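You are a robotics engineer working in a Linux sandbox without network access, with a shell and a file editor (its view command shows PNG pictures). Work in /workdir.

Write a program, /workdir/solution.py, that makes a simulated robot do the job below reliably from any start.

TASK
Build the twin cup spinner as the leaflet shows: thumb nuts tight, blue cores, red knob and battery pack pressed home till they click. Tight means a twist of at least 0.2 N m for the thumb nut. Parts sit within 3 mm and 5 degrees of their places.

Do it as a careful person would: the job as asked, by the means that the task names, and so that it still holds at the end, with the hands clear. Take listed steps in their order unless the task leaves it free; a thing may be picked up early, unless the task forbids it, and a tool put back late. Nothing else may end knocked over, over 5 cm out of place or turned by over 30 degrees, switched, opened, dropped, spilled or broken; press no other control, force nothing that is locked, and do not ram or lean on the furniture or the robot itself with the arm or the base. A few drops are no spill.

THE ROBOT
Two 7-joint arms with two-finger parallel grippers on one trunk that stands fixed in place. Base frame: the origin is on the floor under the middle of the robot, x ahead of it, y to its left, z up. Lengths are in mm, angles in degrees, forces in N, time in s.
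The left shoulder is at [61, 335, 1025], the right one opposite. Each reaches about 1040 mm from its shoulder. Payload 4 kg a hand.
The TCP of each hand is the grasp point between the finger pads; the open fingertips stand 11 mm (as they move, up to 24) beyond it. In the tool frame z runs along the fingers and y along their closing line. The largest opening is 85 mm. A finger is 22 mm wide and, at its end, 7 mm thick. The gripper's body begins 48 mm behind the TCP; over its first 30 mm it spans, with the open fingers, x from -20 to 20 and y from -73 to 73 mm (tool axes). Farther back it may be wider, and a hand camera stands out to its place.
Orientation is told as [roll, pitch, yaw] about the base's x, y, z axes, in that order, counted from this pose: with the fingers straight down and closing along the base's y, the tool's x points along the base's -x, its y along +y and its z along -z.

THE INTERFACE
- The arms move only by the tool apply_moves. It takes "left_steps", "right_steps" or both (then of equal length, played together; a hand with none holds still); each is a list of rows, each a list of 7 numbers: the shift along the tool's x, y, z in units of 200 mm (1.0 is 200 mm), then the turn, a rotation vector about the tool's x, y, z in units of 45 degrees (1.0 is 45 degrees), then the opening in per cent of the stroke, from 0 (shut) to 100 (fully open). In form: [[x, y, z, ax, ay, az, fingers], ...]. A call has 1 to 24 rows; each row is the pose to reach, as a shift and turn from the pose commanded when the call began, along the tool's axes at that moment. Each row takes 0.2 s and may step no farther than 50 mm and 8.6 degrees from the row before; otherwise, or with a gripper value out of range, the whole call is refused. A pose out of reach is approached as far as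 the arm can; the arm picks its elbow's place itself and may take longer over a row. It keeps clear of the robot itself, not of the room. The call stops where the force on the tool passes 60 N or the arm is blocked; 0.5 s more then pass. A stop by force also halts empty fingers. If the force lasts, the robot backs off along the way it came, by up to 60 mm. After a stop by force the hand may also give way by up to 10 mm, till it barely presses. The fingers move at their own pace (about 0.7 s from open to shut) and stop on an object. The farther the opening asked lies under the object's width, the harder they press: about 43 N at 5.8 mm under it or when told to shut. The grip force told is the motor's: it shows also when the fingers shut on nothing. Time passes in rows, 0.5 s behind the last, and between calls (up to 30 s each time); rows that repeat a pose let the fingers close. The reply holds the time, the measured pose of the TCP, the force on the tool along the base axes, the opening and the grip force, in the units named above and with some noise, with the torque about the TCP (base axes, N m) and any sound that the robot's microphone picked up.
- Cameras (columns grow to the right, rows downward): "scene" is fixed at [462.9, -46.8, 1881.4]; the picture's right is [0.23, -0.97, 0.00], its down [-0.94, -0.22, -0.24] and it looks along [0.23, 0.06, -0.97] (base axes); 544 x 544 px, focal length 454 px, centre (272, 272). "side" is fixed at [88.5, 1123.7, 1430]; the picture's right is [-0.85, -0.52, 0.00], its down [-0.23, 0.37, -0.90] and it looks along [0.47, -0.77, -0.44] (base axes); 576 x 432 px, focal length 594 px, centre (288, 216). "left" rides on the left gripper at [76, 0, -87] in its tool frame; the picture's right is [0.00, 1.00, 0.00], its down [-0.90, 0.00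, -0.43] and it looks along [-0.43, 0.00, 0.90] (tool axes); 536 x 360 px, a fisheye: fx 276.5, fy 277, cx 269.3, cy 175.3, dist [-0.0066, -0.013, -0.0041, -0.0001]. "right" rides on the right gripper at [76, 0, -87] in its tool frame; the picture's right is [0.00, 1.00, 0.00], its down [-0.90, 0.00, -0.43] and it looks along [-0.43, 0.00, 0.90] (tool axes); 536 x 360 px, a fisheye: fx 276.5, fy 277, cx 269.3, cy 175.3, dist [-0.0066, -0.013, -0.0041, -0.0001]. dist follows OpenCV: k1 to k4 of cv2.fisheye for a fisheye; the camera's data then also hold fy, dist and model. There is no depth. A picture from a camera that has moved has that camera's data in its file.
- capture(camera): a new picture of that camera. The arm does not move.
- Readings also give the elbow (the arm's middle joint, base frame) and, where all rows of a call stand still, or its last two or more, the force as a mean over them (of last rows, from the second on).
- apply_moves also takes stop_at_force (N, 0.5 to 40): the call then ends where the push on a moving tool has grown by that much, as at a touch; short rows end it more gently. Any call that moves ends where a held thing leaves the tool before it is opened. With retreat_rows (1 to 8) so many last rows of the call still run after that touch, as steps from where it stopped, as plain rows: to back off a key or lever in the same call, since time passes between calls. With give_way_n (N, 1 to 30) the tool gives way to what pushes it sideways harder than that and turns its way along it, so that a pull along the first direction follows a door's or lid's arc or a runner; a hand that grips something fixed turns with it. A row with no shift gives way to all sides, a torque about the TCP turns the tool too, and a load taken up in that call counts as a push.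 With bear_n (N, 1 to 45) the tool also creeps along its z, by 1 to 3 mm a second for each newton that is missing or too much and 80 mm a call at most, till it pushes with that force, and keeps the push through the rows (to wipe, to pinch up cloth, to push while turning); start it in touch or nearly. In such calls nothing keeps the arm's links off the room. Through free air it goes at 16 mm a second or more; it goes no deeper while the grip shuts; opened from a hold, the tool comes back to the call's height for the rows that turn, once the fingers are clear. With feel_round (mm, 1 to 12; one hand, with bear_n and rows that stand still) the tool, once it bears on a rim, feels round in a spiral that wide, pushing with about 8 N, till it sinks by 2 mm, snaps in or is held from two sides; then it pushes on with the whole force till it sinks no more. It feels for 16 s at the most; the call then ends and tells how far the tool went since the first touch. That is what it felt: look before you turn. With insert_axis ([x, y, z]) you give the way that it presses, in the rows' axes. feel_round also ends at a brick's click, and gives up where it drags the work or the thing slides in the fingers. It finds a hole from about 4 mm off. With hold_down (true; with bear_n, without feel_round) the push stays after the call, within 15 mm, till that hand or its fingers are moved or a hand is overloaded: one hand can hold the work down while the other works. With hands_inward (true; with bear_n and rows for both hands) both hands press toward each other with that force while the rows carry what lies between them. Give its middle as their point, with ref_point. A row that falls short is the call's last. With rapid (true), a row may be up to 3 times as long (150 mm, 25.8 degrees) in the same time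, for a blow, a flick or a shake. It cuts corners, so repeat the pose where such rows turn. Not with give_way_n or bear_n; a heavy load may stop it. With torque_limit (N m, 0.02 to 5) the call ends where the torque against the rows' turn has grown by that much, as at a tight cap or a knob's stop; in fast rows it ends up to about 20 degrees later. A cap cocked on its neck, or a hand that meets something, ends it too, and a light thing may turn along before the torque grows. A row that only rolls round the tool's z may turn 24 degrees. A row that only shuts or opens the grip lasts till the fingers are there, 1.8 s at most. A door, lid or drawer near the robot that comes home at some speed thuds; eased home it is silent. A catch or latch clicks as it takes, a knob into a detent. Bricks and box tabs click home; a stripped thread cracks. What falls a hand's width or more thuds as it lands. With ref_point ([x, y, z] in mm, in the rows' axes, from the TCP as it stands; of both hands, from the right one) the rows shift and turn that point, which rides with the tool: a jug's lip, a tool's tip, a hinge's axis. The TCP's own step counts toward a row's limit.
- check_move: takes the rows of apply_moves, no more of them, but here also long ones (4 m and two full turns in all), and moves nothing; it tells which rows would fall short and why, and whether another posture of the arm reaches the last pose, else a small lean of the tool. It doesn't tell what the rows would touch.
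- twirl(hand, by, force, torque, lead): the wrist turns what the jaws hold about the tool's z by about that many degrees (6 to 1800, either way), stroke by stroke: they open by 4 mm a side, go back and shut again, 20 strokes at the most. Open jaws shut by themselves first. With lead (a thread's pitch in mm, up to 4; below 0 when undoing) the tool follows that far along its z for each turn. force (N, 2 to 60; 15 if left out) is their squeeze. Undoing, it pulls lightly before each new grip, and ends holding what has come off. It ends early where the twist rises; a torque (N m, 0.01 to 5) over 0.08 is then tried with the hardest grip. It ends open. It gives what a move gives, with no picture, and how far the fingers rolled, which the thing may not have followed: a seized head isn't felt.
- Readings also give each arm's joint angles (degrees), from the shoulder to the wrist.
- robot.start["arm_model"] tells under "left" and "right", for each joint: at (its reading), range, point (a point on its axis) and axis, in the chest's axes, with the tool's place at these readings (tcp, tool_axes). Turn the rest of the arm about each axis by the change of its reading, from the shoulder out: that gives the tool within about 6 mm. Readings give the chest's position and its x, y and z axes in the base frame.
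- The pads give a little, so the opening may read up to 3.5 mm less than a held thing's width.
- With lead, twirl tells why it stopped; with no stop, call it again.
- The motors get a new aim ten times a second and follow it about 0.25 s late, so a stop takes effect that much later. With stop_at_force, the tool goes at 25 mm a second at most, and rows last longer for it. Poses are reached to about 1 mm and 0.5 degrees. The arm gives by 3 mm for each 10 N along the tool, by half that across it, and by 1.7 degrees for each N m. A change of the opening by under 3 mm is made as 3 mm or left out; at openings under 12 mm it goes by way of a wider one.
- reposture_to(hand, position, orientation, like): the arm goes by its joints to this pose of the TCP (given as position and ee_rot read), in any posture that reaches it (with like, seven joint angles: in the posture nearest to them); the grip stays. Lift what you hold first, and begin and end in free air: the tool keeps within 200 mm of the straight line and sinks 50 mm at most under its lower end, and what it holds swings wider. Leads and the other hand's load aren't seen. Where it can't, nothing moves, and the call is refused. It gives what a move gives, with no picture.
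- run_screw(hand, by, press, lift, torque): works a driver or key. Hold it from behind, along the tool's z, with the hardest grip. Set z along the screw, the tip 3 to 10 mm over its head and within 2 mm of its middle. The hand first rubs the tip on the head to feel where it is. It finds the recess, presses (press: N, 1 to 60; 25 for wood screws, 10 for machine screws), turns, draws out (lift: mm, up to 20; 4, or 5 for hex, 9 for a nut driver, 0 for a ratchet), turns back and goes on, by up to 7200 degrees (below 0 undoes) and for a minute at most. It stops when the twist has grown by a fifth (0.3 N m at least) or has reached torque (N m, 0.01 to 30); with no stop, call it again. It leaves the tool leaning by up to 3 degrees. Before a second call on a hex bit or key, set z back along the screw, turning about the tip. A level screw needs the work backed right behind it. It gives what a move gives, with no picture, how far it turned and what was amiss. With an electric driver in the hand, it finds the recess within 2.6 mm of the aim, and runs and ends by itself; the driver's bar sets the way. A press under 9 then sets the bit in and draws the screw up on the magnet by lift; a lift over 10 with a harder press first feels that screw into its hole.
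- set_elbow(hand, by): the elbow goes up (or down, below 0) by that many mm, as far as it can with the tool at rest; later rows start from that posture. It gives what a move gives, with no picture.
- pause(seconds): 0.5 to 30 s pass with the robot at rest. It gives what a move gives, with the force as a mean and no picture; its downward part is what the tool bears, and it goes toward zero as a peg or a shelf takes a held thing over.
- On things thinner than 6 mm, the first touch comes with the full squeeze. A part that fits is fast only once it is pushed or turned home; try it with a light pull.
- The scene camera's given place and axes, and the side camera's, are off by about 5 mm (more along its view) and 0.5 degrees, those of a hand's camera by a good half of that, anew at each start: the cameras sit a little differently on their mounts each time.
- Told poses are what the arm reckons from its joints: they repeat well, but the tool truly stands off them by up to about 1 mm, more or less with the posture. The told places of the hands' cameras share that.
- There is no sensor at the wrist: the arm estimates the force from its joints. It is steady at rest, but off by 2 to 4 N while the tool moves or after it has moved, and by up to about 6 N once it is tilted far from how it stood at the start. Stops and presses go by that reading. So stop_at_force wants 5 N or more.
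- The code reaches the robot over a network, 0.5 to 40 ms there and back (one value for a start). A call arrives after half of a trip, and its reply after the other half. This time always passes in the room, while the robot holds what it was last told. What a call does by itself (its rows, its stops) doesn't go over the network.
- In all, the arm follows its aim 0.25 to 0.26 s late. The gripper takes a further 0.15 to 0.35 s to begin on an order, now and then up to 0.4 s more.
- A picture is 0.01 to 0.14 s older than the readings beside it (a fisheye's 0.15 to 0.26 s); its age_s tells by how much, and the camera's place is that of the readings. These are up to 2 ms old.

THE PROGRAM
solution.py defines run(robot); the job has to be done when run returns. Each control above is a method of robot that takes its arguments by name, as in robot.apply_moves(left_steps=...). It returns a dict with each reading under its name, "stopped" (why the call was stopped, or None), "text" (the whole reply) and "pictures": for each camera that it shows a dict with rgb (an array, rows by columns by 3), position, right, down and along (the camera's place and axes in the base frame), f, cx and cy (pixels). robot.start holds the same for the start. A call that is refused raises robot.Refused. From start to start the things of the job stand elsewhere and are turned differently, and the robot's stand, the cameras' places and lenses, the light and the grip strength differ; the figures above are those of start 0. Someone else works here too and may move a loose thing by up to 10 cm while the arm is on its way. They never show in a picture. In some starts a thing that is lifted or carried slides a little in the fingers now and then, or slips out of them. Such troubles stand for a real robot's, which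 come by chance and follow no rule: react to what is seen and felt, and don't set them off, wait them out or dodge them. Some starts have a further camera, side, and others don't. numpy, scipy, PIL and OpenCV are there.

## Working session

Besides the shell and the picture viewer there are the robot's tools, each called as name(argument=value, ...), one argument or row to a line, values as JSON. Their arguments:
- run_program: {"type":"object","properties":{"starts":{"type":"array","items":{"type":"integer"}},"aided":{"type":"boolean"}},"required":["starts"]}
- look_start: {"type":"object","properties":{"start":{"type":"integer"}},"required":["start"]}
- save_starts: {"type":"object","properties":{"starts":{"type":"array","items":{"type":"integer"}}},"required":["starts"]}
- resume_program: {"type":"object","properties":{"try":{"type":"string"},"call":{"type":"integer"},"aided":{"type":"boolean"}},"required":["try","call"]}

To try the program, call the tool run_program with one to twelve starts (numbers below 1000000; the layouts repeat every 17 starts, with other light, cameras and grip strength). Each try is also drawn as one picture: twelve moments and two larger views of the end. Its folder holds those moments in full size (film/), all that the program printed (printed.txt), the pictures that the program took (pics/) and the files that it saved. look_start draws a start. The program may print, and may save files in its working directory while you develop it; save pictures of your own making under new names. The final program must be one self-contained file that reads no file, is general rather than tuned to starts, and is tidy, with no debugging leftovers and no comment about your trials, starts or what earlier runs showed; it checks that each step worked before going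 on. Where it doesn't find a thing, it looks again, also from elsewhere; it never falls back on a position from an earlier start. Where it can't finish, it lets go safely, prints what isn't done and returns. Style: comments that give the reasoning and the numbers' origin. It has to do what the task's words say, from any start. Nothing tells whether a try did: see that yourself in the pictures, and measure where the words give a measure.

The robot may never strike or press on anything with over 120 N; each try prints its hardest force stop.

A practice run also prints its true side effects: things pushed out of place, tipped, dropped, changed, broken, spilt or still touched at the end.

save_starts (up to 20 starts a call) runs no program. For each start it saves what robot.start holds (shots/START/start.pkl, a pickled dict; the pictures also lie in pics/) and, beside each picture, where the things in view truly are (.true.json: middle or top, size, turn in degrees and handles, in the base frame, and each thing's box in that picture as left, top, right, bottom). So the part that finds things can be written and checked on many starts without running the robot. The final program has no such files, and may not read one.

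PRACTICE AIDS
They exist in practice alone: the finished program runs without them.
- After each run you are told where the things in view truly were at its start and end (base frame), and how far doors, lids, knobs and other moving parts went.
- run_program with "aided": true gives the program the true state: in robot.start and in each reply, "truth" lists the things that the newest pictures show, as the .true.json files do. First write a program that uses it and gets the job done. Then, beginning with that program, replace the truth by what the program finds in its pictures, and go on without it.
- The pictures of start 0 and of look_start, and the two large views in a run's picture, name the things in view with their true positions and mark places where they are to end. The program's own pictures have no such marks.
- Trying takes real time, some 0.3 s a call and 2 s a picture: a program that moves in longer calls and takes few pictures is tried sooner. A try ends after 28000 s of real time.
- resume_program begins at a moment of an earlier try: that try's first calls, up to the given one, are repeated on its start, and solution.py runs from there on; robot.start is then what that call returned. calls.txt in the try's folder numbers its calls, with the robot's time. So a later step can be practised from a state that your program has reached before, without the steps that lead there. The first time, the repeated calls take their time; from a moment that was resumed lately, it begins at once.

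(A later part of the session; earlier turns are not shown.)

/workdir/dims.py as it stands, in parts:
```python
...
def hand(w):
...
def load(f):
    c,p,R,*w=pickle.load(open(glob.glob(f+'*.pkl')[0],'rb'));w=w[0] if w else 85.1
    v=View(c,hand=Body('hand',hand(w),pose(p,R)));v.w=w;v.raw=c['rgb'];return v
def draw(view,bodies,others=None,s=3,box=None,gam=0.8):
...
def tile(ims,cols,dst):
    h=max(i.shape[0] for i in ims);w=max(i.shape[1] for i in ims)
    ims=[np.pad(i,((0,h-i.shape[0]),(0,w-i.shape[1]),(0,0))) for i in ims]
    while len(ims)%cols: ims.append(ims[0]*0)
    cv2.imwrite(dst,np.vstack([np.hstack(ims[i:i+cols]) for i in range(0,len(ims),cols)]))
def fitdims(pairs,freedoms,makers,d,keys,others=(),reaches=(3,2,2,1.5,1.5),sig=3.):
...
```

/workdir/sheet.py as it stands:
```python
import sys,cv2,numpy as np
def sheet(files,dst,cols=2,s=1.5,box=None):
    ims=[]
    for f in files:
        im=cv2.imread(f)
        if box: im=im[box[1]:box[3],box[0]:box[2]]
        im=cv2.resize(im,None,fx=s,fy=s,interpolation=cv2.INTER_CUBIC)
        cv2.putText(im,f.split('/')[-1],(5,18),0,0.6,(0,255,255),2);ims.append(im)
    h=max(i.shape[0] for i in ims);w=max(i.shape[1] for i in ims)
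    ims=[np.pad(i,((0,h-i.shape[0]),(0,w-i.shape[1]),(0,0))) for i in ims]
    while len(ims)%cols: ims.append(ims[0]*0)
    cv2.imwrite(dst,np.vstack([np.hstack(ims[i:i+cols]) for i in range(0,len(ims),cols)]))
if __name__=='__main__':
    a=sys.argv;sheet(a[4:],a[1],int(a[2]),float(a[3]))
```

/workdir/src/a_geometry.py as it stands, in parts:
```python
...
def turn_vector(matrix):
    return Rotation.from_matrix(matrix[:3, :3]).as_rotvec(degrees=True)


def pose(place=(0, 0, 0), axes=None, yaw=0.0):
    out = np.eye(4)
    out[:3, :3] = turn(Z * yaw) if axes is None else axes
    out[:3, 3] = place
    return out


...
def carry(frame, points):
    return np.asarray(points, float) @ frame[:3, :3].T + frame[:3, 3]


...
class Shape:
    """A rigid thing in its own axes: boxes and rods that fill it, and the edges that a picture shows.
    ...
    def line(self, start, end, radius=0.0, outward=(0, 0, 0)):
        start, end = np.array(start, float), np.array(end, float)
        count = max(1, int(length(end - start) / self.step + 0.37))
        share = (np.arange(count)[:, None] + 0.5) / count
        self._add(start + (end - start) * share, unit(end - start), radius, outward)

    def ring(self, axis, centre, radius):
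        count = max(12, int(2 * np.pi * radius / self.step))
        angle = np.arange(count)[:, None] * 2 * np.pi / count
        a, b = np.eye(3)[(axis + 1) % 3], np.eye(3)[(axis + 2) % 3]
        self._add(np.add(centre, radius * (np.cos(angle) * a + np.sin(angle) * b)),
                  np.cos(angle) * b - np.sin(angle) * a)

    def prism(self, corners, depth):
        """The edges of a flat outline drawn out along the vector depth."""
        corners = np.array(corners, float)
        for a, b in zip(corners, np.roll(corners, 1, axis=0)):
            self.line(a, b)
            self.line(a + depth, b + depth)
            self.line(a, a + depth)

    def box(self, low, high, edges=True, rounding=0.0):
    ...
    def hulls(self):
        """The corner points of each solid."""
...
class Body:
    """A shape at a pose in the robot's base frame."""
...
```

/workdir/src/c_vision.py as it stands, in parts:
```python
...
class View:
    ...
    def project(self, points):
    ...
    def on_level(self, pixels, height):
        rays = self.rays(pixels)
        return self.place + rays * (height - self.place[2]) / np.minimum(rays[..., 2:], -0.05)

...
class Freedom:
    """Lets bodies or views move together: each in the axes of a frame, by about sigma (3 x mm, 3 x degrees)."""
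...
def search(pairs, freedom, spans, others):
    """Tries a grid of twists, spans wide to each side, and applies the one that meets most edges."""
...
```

View /workdir/v/a.png

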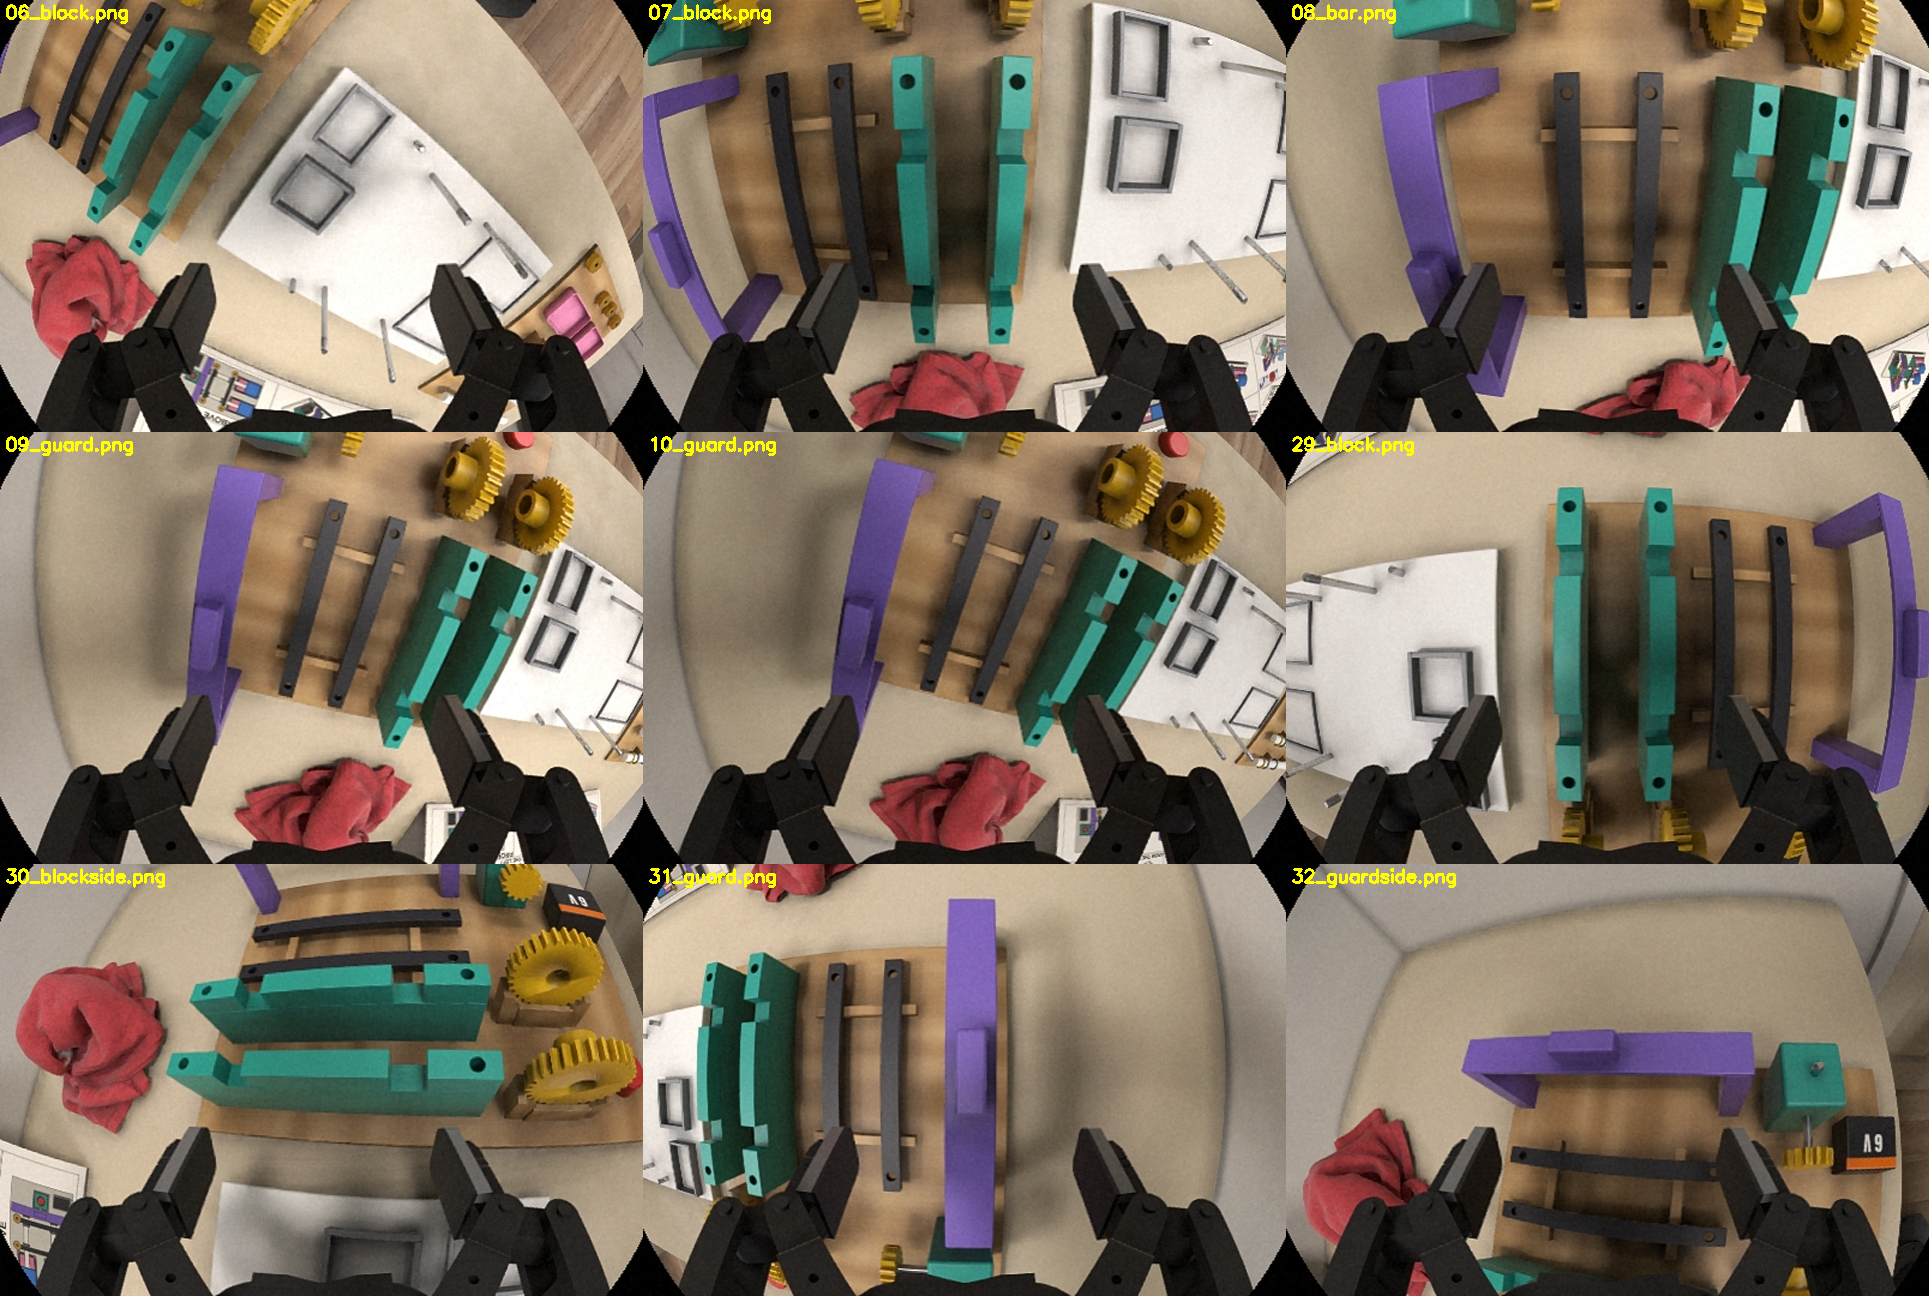

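```bash
cd /workdir
cat > m3.py <<'E'
from dims import *
import sys
_,M=pickle.load(open('m1.pkl','rb'))
def views(h,names):
    out=[]
    for n in names:
        v=load(f'runs/00{n[0]}_start0/{n[1:]}');v.frame=v.told@M[h];out.append(v)
    return out
def measure(vs,maker,d,frames,keys,sig=(3,3,.5,.01,.01,2),others=(),show=None,s=3,reaches=(4,3,3,2,2,1.5,1.5),srch=(4,4,0,0,0,2),gam=.7):
    pairs=[];fr=[];makers={};groups=[]
    owns=[Freedom([.5,.5,.5,.05,.05,.07],[v],[v.hand.frame]) for v in vs]
    bodies=[Body('x',maker(d),F) for F in frames]
    for b in bodies:
        makers[b]=maker;f=Freedom(sig,[b],[b.frame]);fr.append(f);pp=[(v,b) for v in vs]
        if srch: search(pp,f,srch,bodies+list(others));f.total*=0
        pairs+=pp
    fitdims(pairs,owns+fr,makers,d,keys,bodies+list(others),reaches)
    for b in bodies: print(b.place,turn_vector(b.frame))
    ims=[]
    for i in show or range(len(vs)):
        v=vs[i];px=np.vstack([v.project(carry(b.frame,np.vstack(b.shape.hulls()))) for b in bodies]);lo=np.maximum(px.min(0)-12,0);hi=np.minimum(px.max(0)+12,v.size)
        ims.append(draw(v,bodies,bodies+list(others),min(s,620/max(hi-lo)),(*lo,*hi),gam))
    return bodies,ims
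# long parts lie along y, origin at the middle of the underside
def block(d):
    s=Shape(4);L,T,H,n0,n1,nz=d['L'],d['T'],d['H'],d['nv']-d['nw'],d['nv']+d['nw'],d['nz']
    s.box([-T,-L,0],[T,L,nz],False)
    for a,b in ((-L,-n1),(-n0,n0),(n1,L)): s.box([-T,a,0],[T,b,H],False)
    half=[(L,0),(L,H),(n1,H),(n1,nz),(n0,nz),(n0,H)]
    s.prism([(-T,a,b) for a,b in half]+[(-T,-a,b) for a,b in half[::-1]],X*2*T)
    for k in (-1,1): s.ring(2,[0,k*d['hv'],H],d['hr'])
    return s
def bar(d):
    s=Shape(4);s.box([-d['T'],-d['L'],0],[d['T'],d['L'],d['H']])
    for k in (-1,1): s.ring(2,[0,k*d['hv'],d['H']],d['hr'])
    return s
def guard(d):
    s=Shape(4);L,T,H,li,zi=d['L'],d['T'],d['H'],d['li'],d['zi']
    s.box([-T,-L,zi],[T,L,H],False)
    for k in (-1,1): s.box([-T,k*li,0],[T,k*L,H],False)
    half=[(li,zi),(li,0),(L,0),(L,H)]
    s.prism([(-T,a,b) for a,b in half]+[(-T,-a,b) for a,b in half[::-1]],X*2*T)
    s.box([-d['tt'],-d['tl'],H],[d['tt'],d['tl'],d['th']])
    return s
if __name__=='__main__':
    vs=views('r',['507','508','509','629','630','631','632'])
    db=dict(L=88,T=7,H=60.5,nv=45,nw=8.5,nz=43.5,hv=76,hr=3.5)
    bl,i1=measure(vs,block,db,[pose([752,y,748],yaw=90) for y in (-177,-227)],list(db),show=[3,4])
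    dr=dict(L=88,T=7,H=8,hv=76,hr=3.5)
    br,i2=measure(vs,bar,dr,[pose([752,y,758],yaw=90) for y in (-277,-324)],list(dr),others=bl,show=[1,6])
    dg=dict(L=96,T=13,H=92,li=81,zi=87,tt=6,tl=20,th=106)
    g,i3=measure(vs,guard,dg,[pose([754,-382,748],yaw=90)],list(dg),others=bl,show=[3,6],reaches=(6,5,4,3,3,2,2,1.5))
    tile(i1+i2+i3,3,'v/a.png')
E
python3 m3.py
```

```text
L=87.68(0.15) T=6.89(0.03) H=60.10(0.19) nv=44.99(0.09) nw=8.64(0.06) nz=43.62(0.24) hv=75.89(0.14) hr=3.48(0.06)
support [0.9  0.84 0.79 0.9  0.89 0.88 0.91 0.9  0.92 0.9  0.91 0.92 0.52]
[ 752.32 -176.42  747.73] [ 0.    0.   90.05]
[ 752.43 -226.34  747.73] [ 0.    0.   90.03]
L=87.80(0.18) T=6.95(0.04) H=7.26(0.19) hv=75.93(0.16) hr=3.37(0.08)
support [0.88 0.76 0.81 0.89 0.93 0.65 0.84 0.92 0.87 0.85 0.92 0.94 0.71 0.91]
[ 752.24 -276.34  758.04] [ 0.    0.   90.06]
[ 752.44 -323.34  757.81] [ 0.    0.   90.05]
L=95.73(0.18) T=12.89(0.05) H=89.07(0.31) li=80.00(0.16) zi=86.15(0.31) tt=6.59(0.12) tl=19.46(0.17) th=104.56(0.34)
support [0.88 0.86 0.81 0.87 0.82 0.87 0.83]
[ 754.5  -381.19  747.89] [ 0.    0.   90.03]
```

View /workdir/v/a.png

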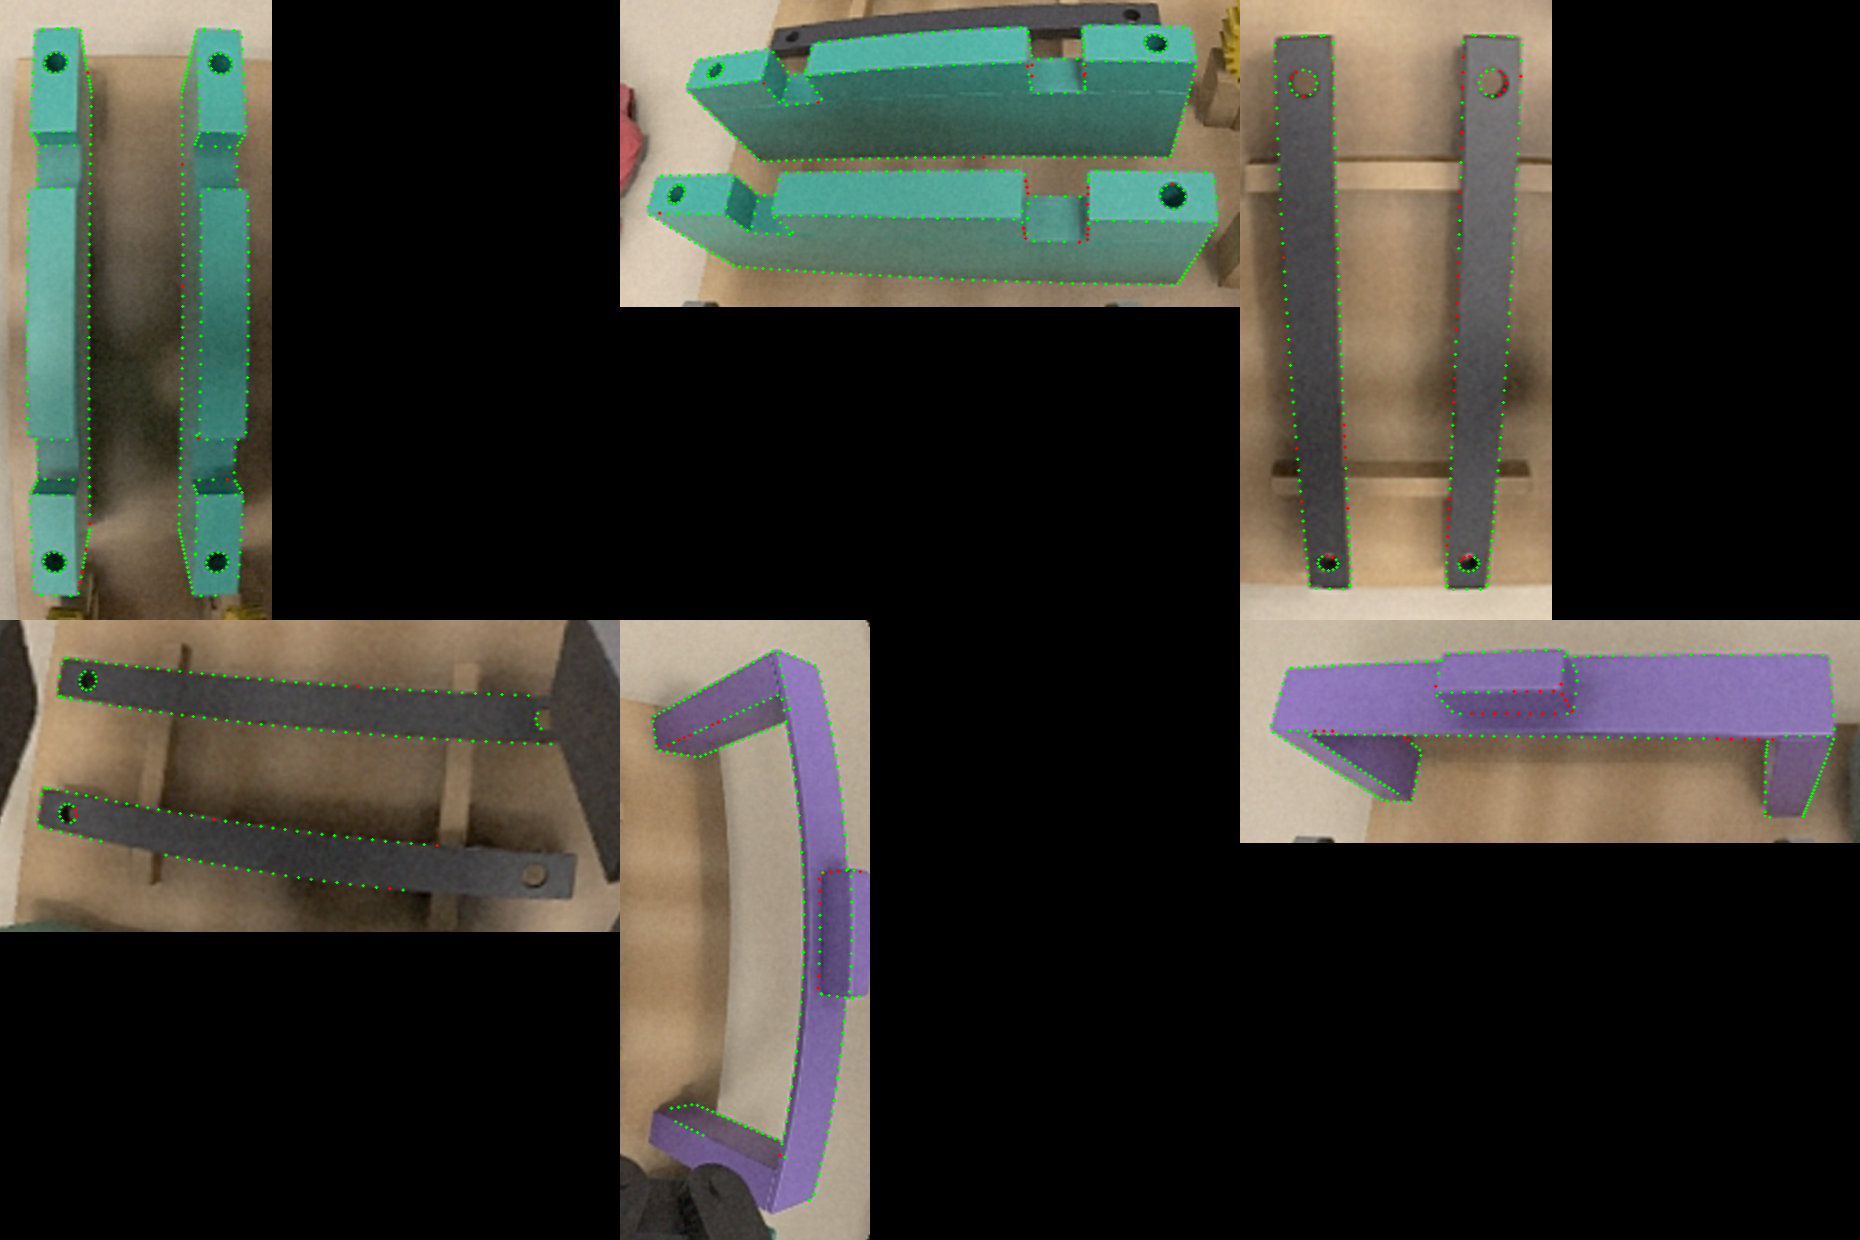

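```bash
cd /workdir
python3 sheet.py v/a.png 3 1.2 ex/12_gear.png ex/13_gear.png ex/14_motor.png ex/15_motor.png ex/17_knob.png ex/19_bat.png e6/33_motor.png e6/34_motorside.png e6/35_gearside.png
```

```text
(no output)
```

View /workdir/v/a.png

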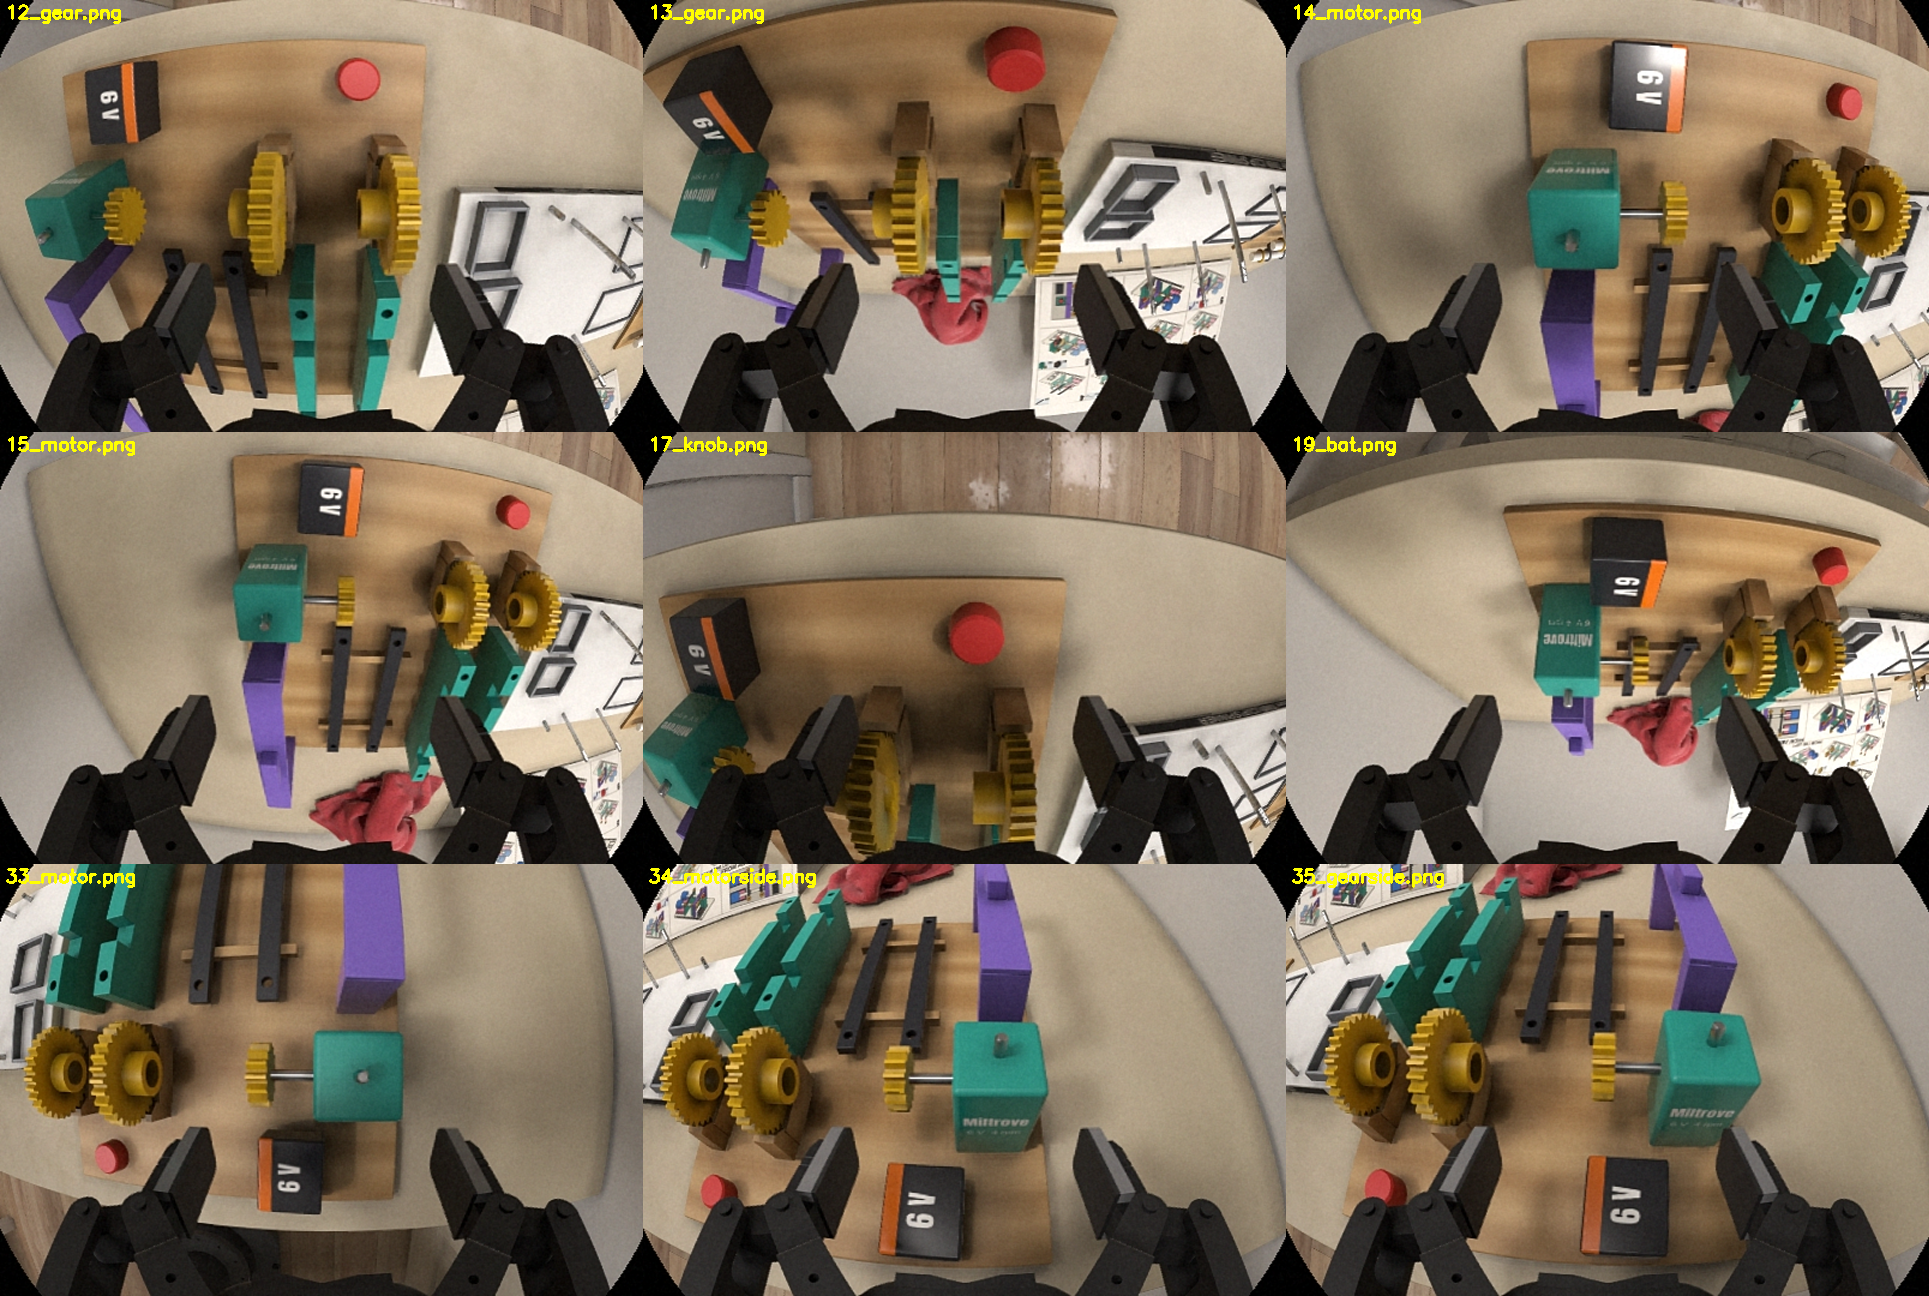

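```bash
cd /workdir && cat > m4.py <<'E'
from m3 import *
def gear(d):
    s=Shape(2);s.rod(0,[0,0,0],d['t'],d['R']);s.rod(0,[d['t'],0,0],d['h']-d['t'],d['r'])
    s.ring(0,[0,0,0],d['b0']);s.ring(0,[d['h'],0,0],d['b1']);return s
def motor(d):
    s=Shape(2);s.box([-d['a'],-d['b'],0],[d['a'],d['b'],d['H']],rounding=d['q']);s.rod(2,[0,0,d['H']],d['ph']-d['H'],d['pr'],rims=(1,))
    s.rod(0,[-d['a'],0,d['z']],d['a']-d['x0'],d['sr'],rims=());s.rod(0,[-d['x0'],0,d['z']],d['x0']-d['x1'],d['R']);return s
def battery(d):
    s=Shape(2);s.box([-d['a'],-d['b'],0],[d['a'],d['b'],d['H']],rounding=d['q']);s.line([d['sx'],-20,d['H']],[d['sx'],20,d['H']]);return s
def knob(d):
    s=Shape(2);s.rod(2,[0,0,0],d['H'],d['r']);return s
def spot(v,px,z): return v.on_level(np.array(px)/1.2,z)
vs=views('r',['512','513','514','515','517','518','519','633','634','635','630','632'])
dg=dict(t=10,R=30,h=24,r=12,b0=8.3,b1=8.3)
g,i1=measure(vs,gear,dg,[pose([617,y+12,796],yaw=-90) for y in (-184,-249)],list(dg),sig=(3,3,1,.01,2,3),show=[0,7,10],s=5)
dm=dict(a=21,b=21,H=74,q=1.5,ph=86,pr=3,z=52,sr=2.5,x0=43,x1=53,R=15)
m,i2=measure(vs,motor,dm,[pose([617,-377,748],yaw=-90)],list(dm),others=g,show=[2,7,9],s=5)
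p=spot(vs[7],[290,1176-864],782);print(p)
db=dict(a=16,b=24,H=34,q=1.,sx=-9)
b,i3=measure(vs,battery,db,[pose([p[0],p[1],748],yaw=-90)],list(db),others=m,show=[0,8],s=5,reaches=(6,5,4,3,3,2,2,1.5),srch=(5,5,0,0,0,6))
p=spot(vs[0],[358,78],764);print(p)
dk=dict(H=16,r=11)
k,i4=measure(vs,knob,dk,[pose([p[0],p[1],748],yaw=-90)],list(dk),others=g,show=[1],s=5)
tile(i1+i2+i3+i4,3,'v/a.png')
E
python3 m4.py
```

```text
t=9.84(0.07) R=31.45(0.06) h=23.94(0.07) r=12.95(0.04) b0=7.90(0.18) b1=8.08(0.07)
support [0.74 0.68 0.79 0.78 0.83 0.79 0.71 0.76 0.78 0.77 0.72 0.73 0.72 0.73 0.68 0.62 0.67 0.75 0.77 0.72 0.68 0.64]
[ 617.53 -171.3   795.66] [  0.08   0.08 -89.69]
[ 617.84 -236.26  795.5 ] [ -0.16  -0.16 -90.22]
a=20.77(0.08) b=20.82(0.11) H=73.62(0.25) q=2.61(0.36) ph=84.94(0.29) pr=2.83(0.07) z=51.88(0.21) sr=2.83(0.08) x0=43.43(0.10) x1=53.17(0.12) R=16.43(0.08)
support [0.77 0.75 0.83 0.83 0.75 0.71 0.8  0.82 0.84 0.87 0.79 0.84]
[ 617.82 -376.05  747.74] [ -0.    -0.   -89.92]
[ 557.71 -340.89  782.  ]Traceback (most recent call last):
  File "/workdir/m4.py", line 20, in <module>
    b,i3=measure(vs,battery,db,[pose([p[0],p[1],748],yaw=-90)],list(db),others=m,show=[0,8],s=5,reaches=(6,5,4,3,3,2,2,1.5),srch=(5,5,0,0,0,6))
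         ~~~~~~~^^^^^^^^^^^^^^^^^^^^^^^^^^^^^^^^^^^^^^^^^^^^^^^^^^^^^^^^^^^^^^^^^^^^^^^^^^^^^^^^^^^^^^^^^^^^^^^^^^^^^^^^^^^^^^^^^^^^^^^^^^^^^^^
  File "/workdir/m3.py", line 17, in measure
    fitdims(pairs,owns+fr,makers,d,keys,bodies+list(others),reaches)
    ~~~~~~~^^^^^^^^^^^^^^^^^^^^^^^^^^^^^^^^^^^^^^^^^^^^^^^^^^^^^^^^^
  File "/workdir/dims.py", line 78, in fitdims
    rate=np.vstack(rows);offset,weight=np.hstack([o.match(reach) for o in os_])
    return _nx.concatenate(arrs, 0, dtype=dtype, casting=casting)
           ~~~~~~~~~~~~~~~^^^^^^^^^^^^^^^^^^^^^^^^^^^^^^^^^^^^^^^
ValueError: need at least one array to concatenate
```

View /workdir/v/a.png

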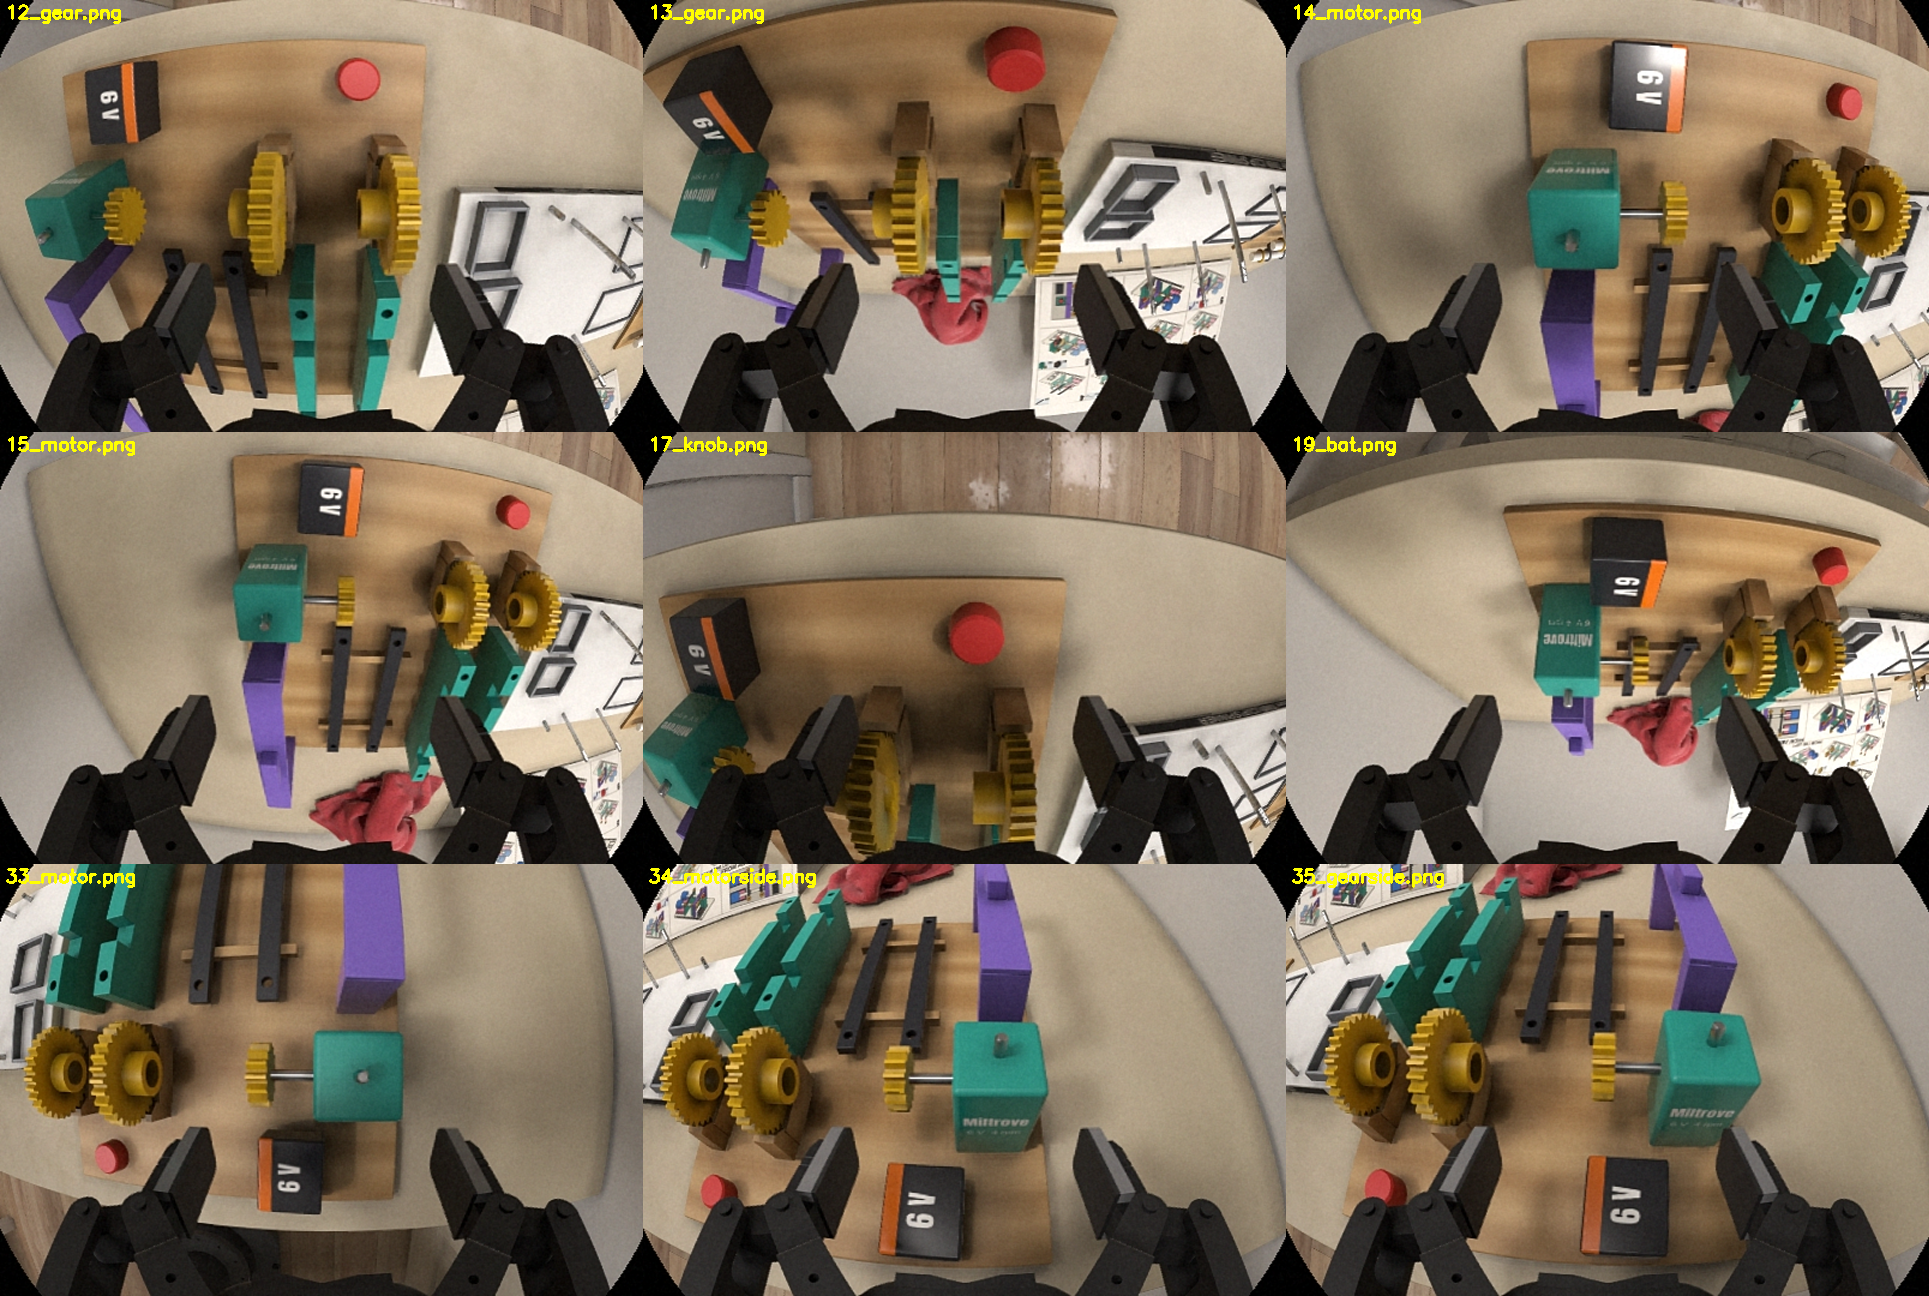

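```bash
cd /workdir && sed -i "s/list(db),others=m/['a','b','H','sx'],others=m/; s/H=34,q=1\./H=40,q=1.5/; s/,782);print/,788);print/" m4.py && python3 m4.py | tail -8
```

```text
[ 559.7  -341.51  788.  ]
a=19.75(0.05) b=23.75(0.06) H=31.74(0.14) sx=-11.05(0.08)
support [0.93 0.92 0.62 0.87 0.91 0.86 0.87 0.84 0.86 0.74 0.84 0.93]
[ 555.85 -340.03  747.8 ] [  0.     0.   -92.12]
[ 550.84 -194.66  764.  ]
H=15.50(0.20) r=12.19(0.06)
support [0.83 0.71 0.85 0.84 0.68 0.76 0.87 0.75 0.81 0.8  0.77]
[ 551.33 -194.45  747.36] [ -0.  -0. -90.]
```

```bash
cd /workdir && python3 - <<'E'
import cv2
im=cv2.imread('v/a.png');print(im.shape);cv2.imwrite('v/a.png',cv2.resize(im,None,fx=.8,fy=.8,interpolation=cv2.INTER_AREA))
E
ls runs/004_start0/pics | tr '\n' ' '; ls runs/002_start2
```

```text
(1860, 1860, 3)
000_left.json 000_left.png 000_right.json 000_right.png 000_scene.json 000_scene.png 000_side.json 000_side.png 006_left.json 006_left.png 009_left.json 009_left.png 011_left.json 011_left.png 013_left.json 013_left.png 017_left.json 017_left.png 019_left.json 019_left.png 021_left.json 021_left.png 024_left.json 024_left.png 027_left.json 027_left.png 030_left.json 030_left.png 032_left.json 032_left.png 034_left.json 034_left.png pics
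```

View /workdir/v/a.png

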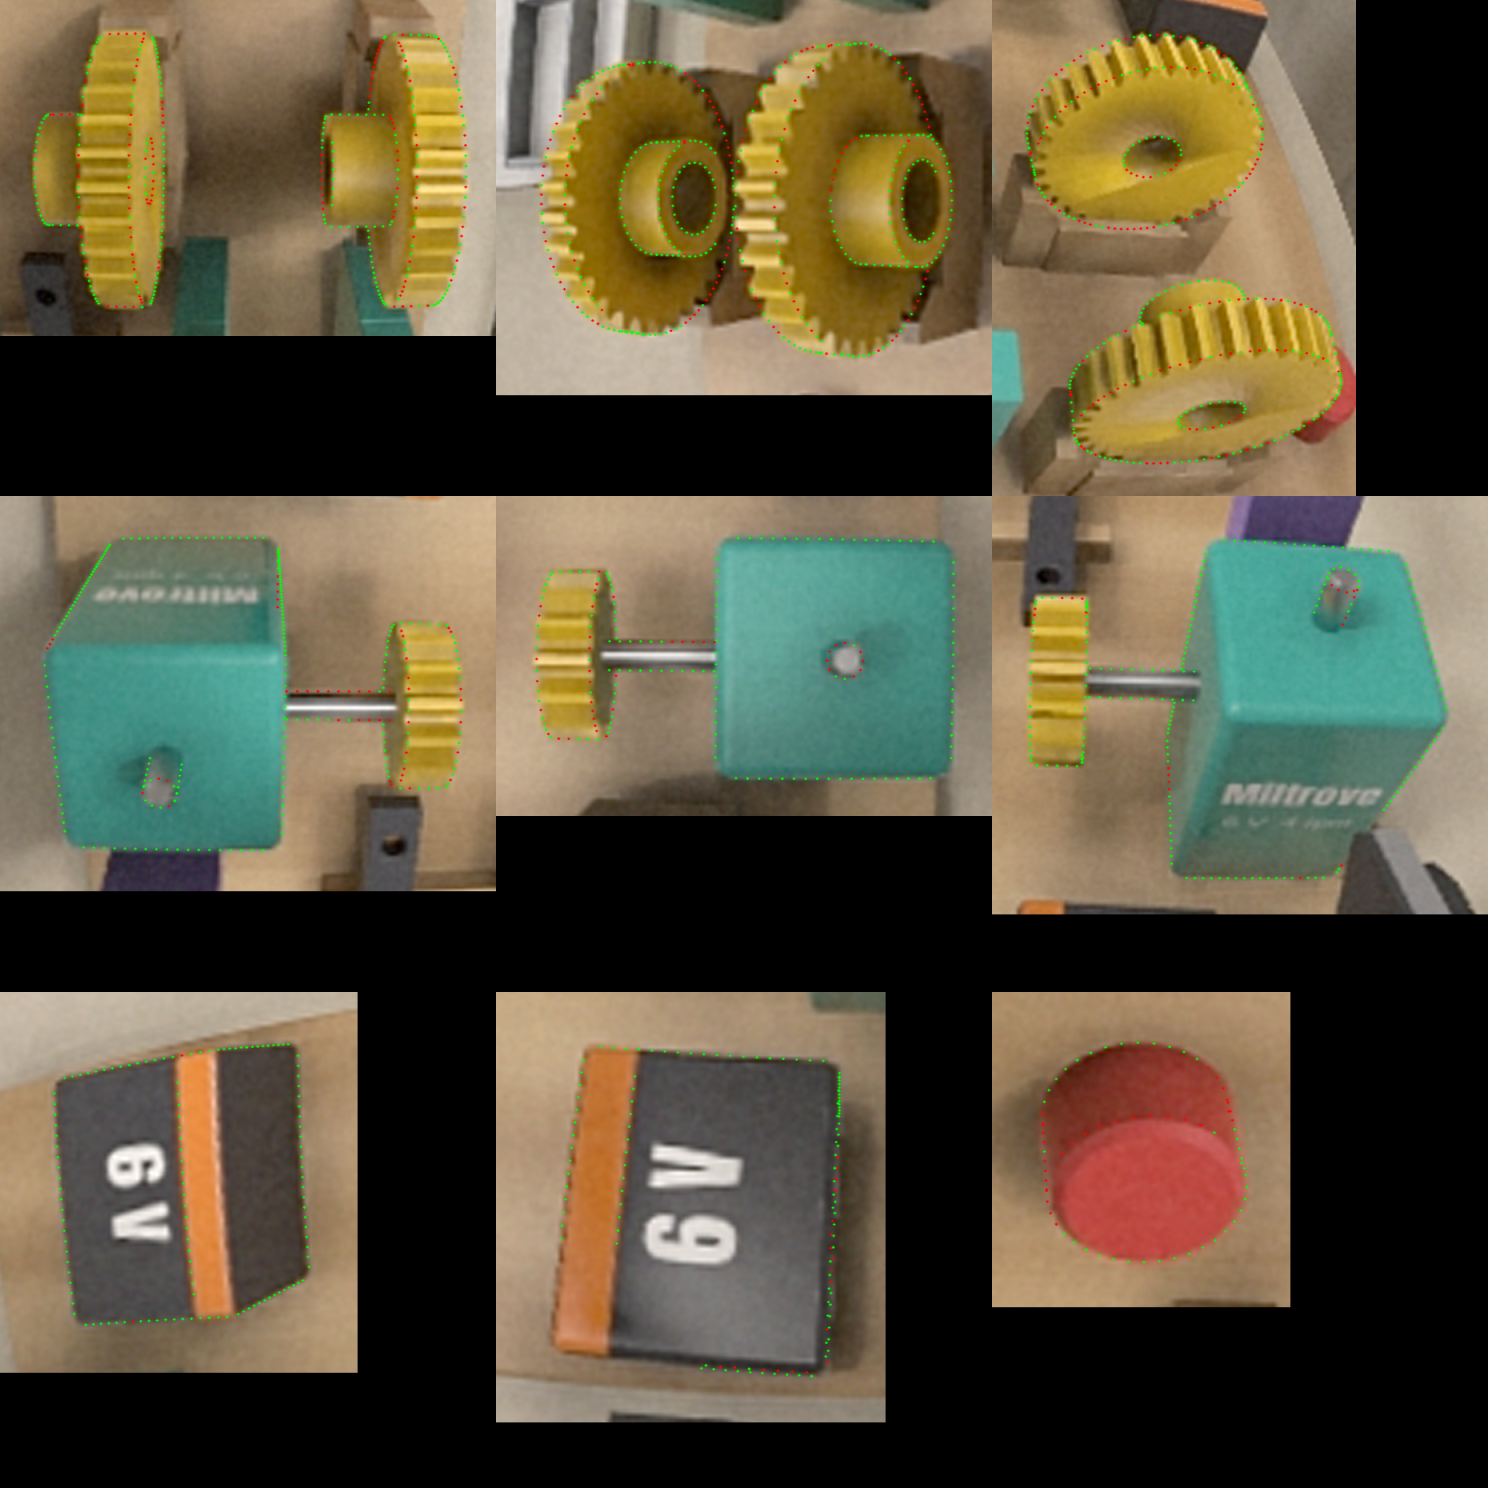

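```bash
cd /workdir
cat rect.py | head -30; python3 sheet.py v/a.png 6 0.55 runs/004_start0/pics/0[0-3][1-9]_left.png runs/004_start0/pics/030_left.png
```

```text
from geo import *
def rect(c,o,ex,ey,ra,rb,s=4,grid=10):
    A,B=np.meshgrid(np.arange(ra[0],ra[1],1/s),np.arange(rb[1],rb[0],-1/s))
    P=np.array(o,float)+A[...,None]*np.array(ex,float)+B[...,None]*np.array(ey,float)
    uv=project(c,P).astype(np.float32)
    im=cv2.remap(c['rgb'][:,:,::-1].copy(),uv[...,0],uv[...,1],cv2.INTER_CUBIC)
    for a in range(-300,301,grid):
        for b in range(-300,301,grid):
            cv2.circle(im,(int((a-ra[0])*s),int((rb[1]-b)*s)),3 if a%50==0 and b%50==0 else 1,(0,0,255) if a or b else (0,255,0),-1)
    return im
def pk(f):
    import glob
    return pickle.load(open(glob.glob(f+'*.pkl')[0],'rb'))[0]
```

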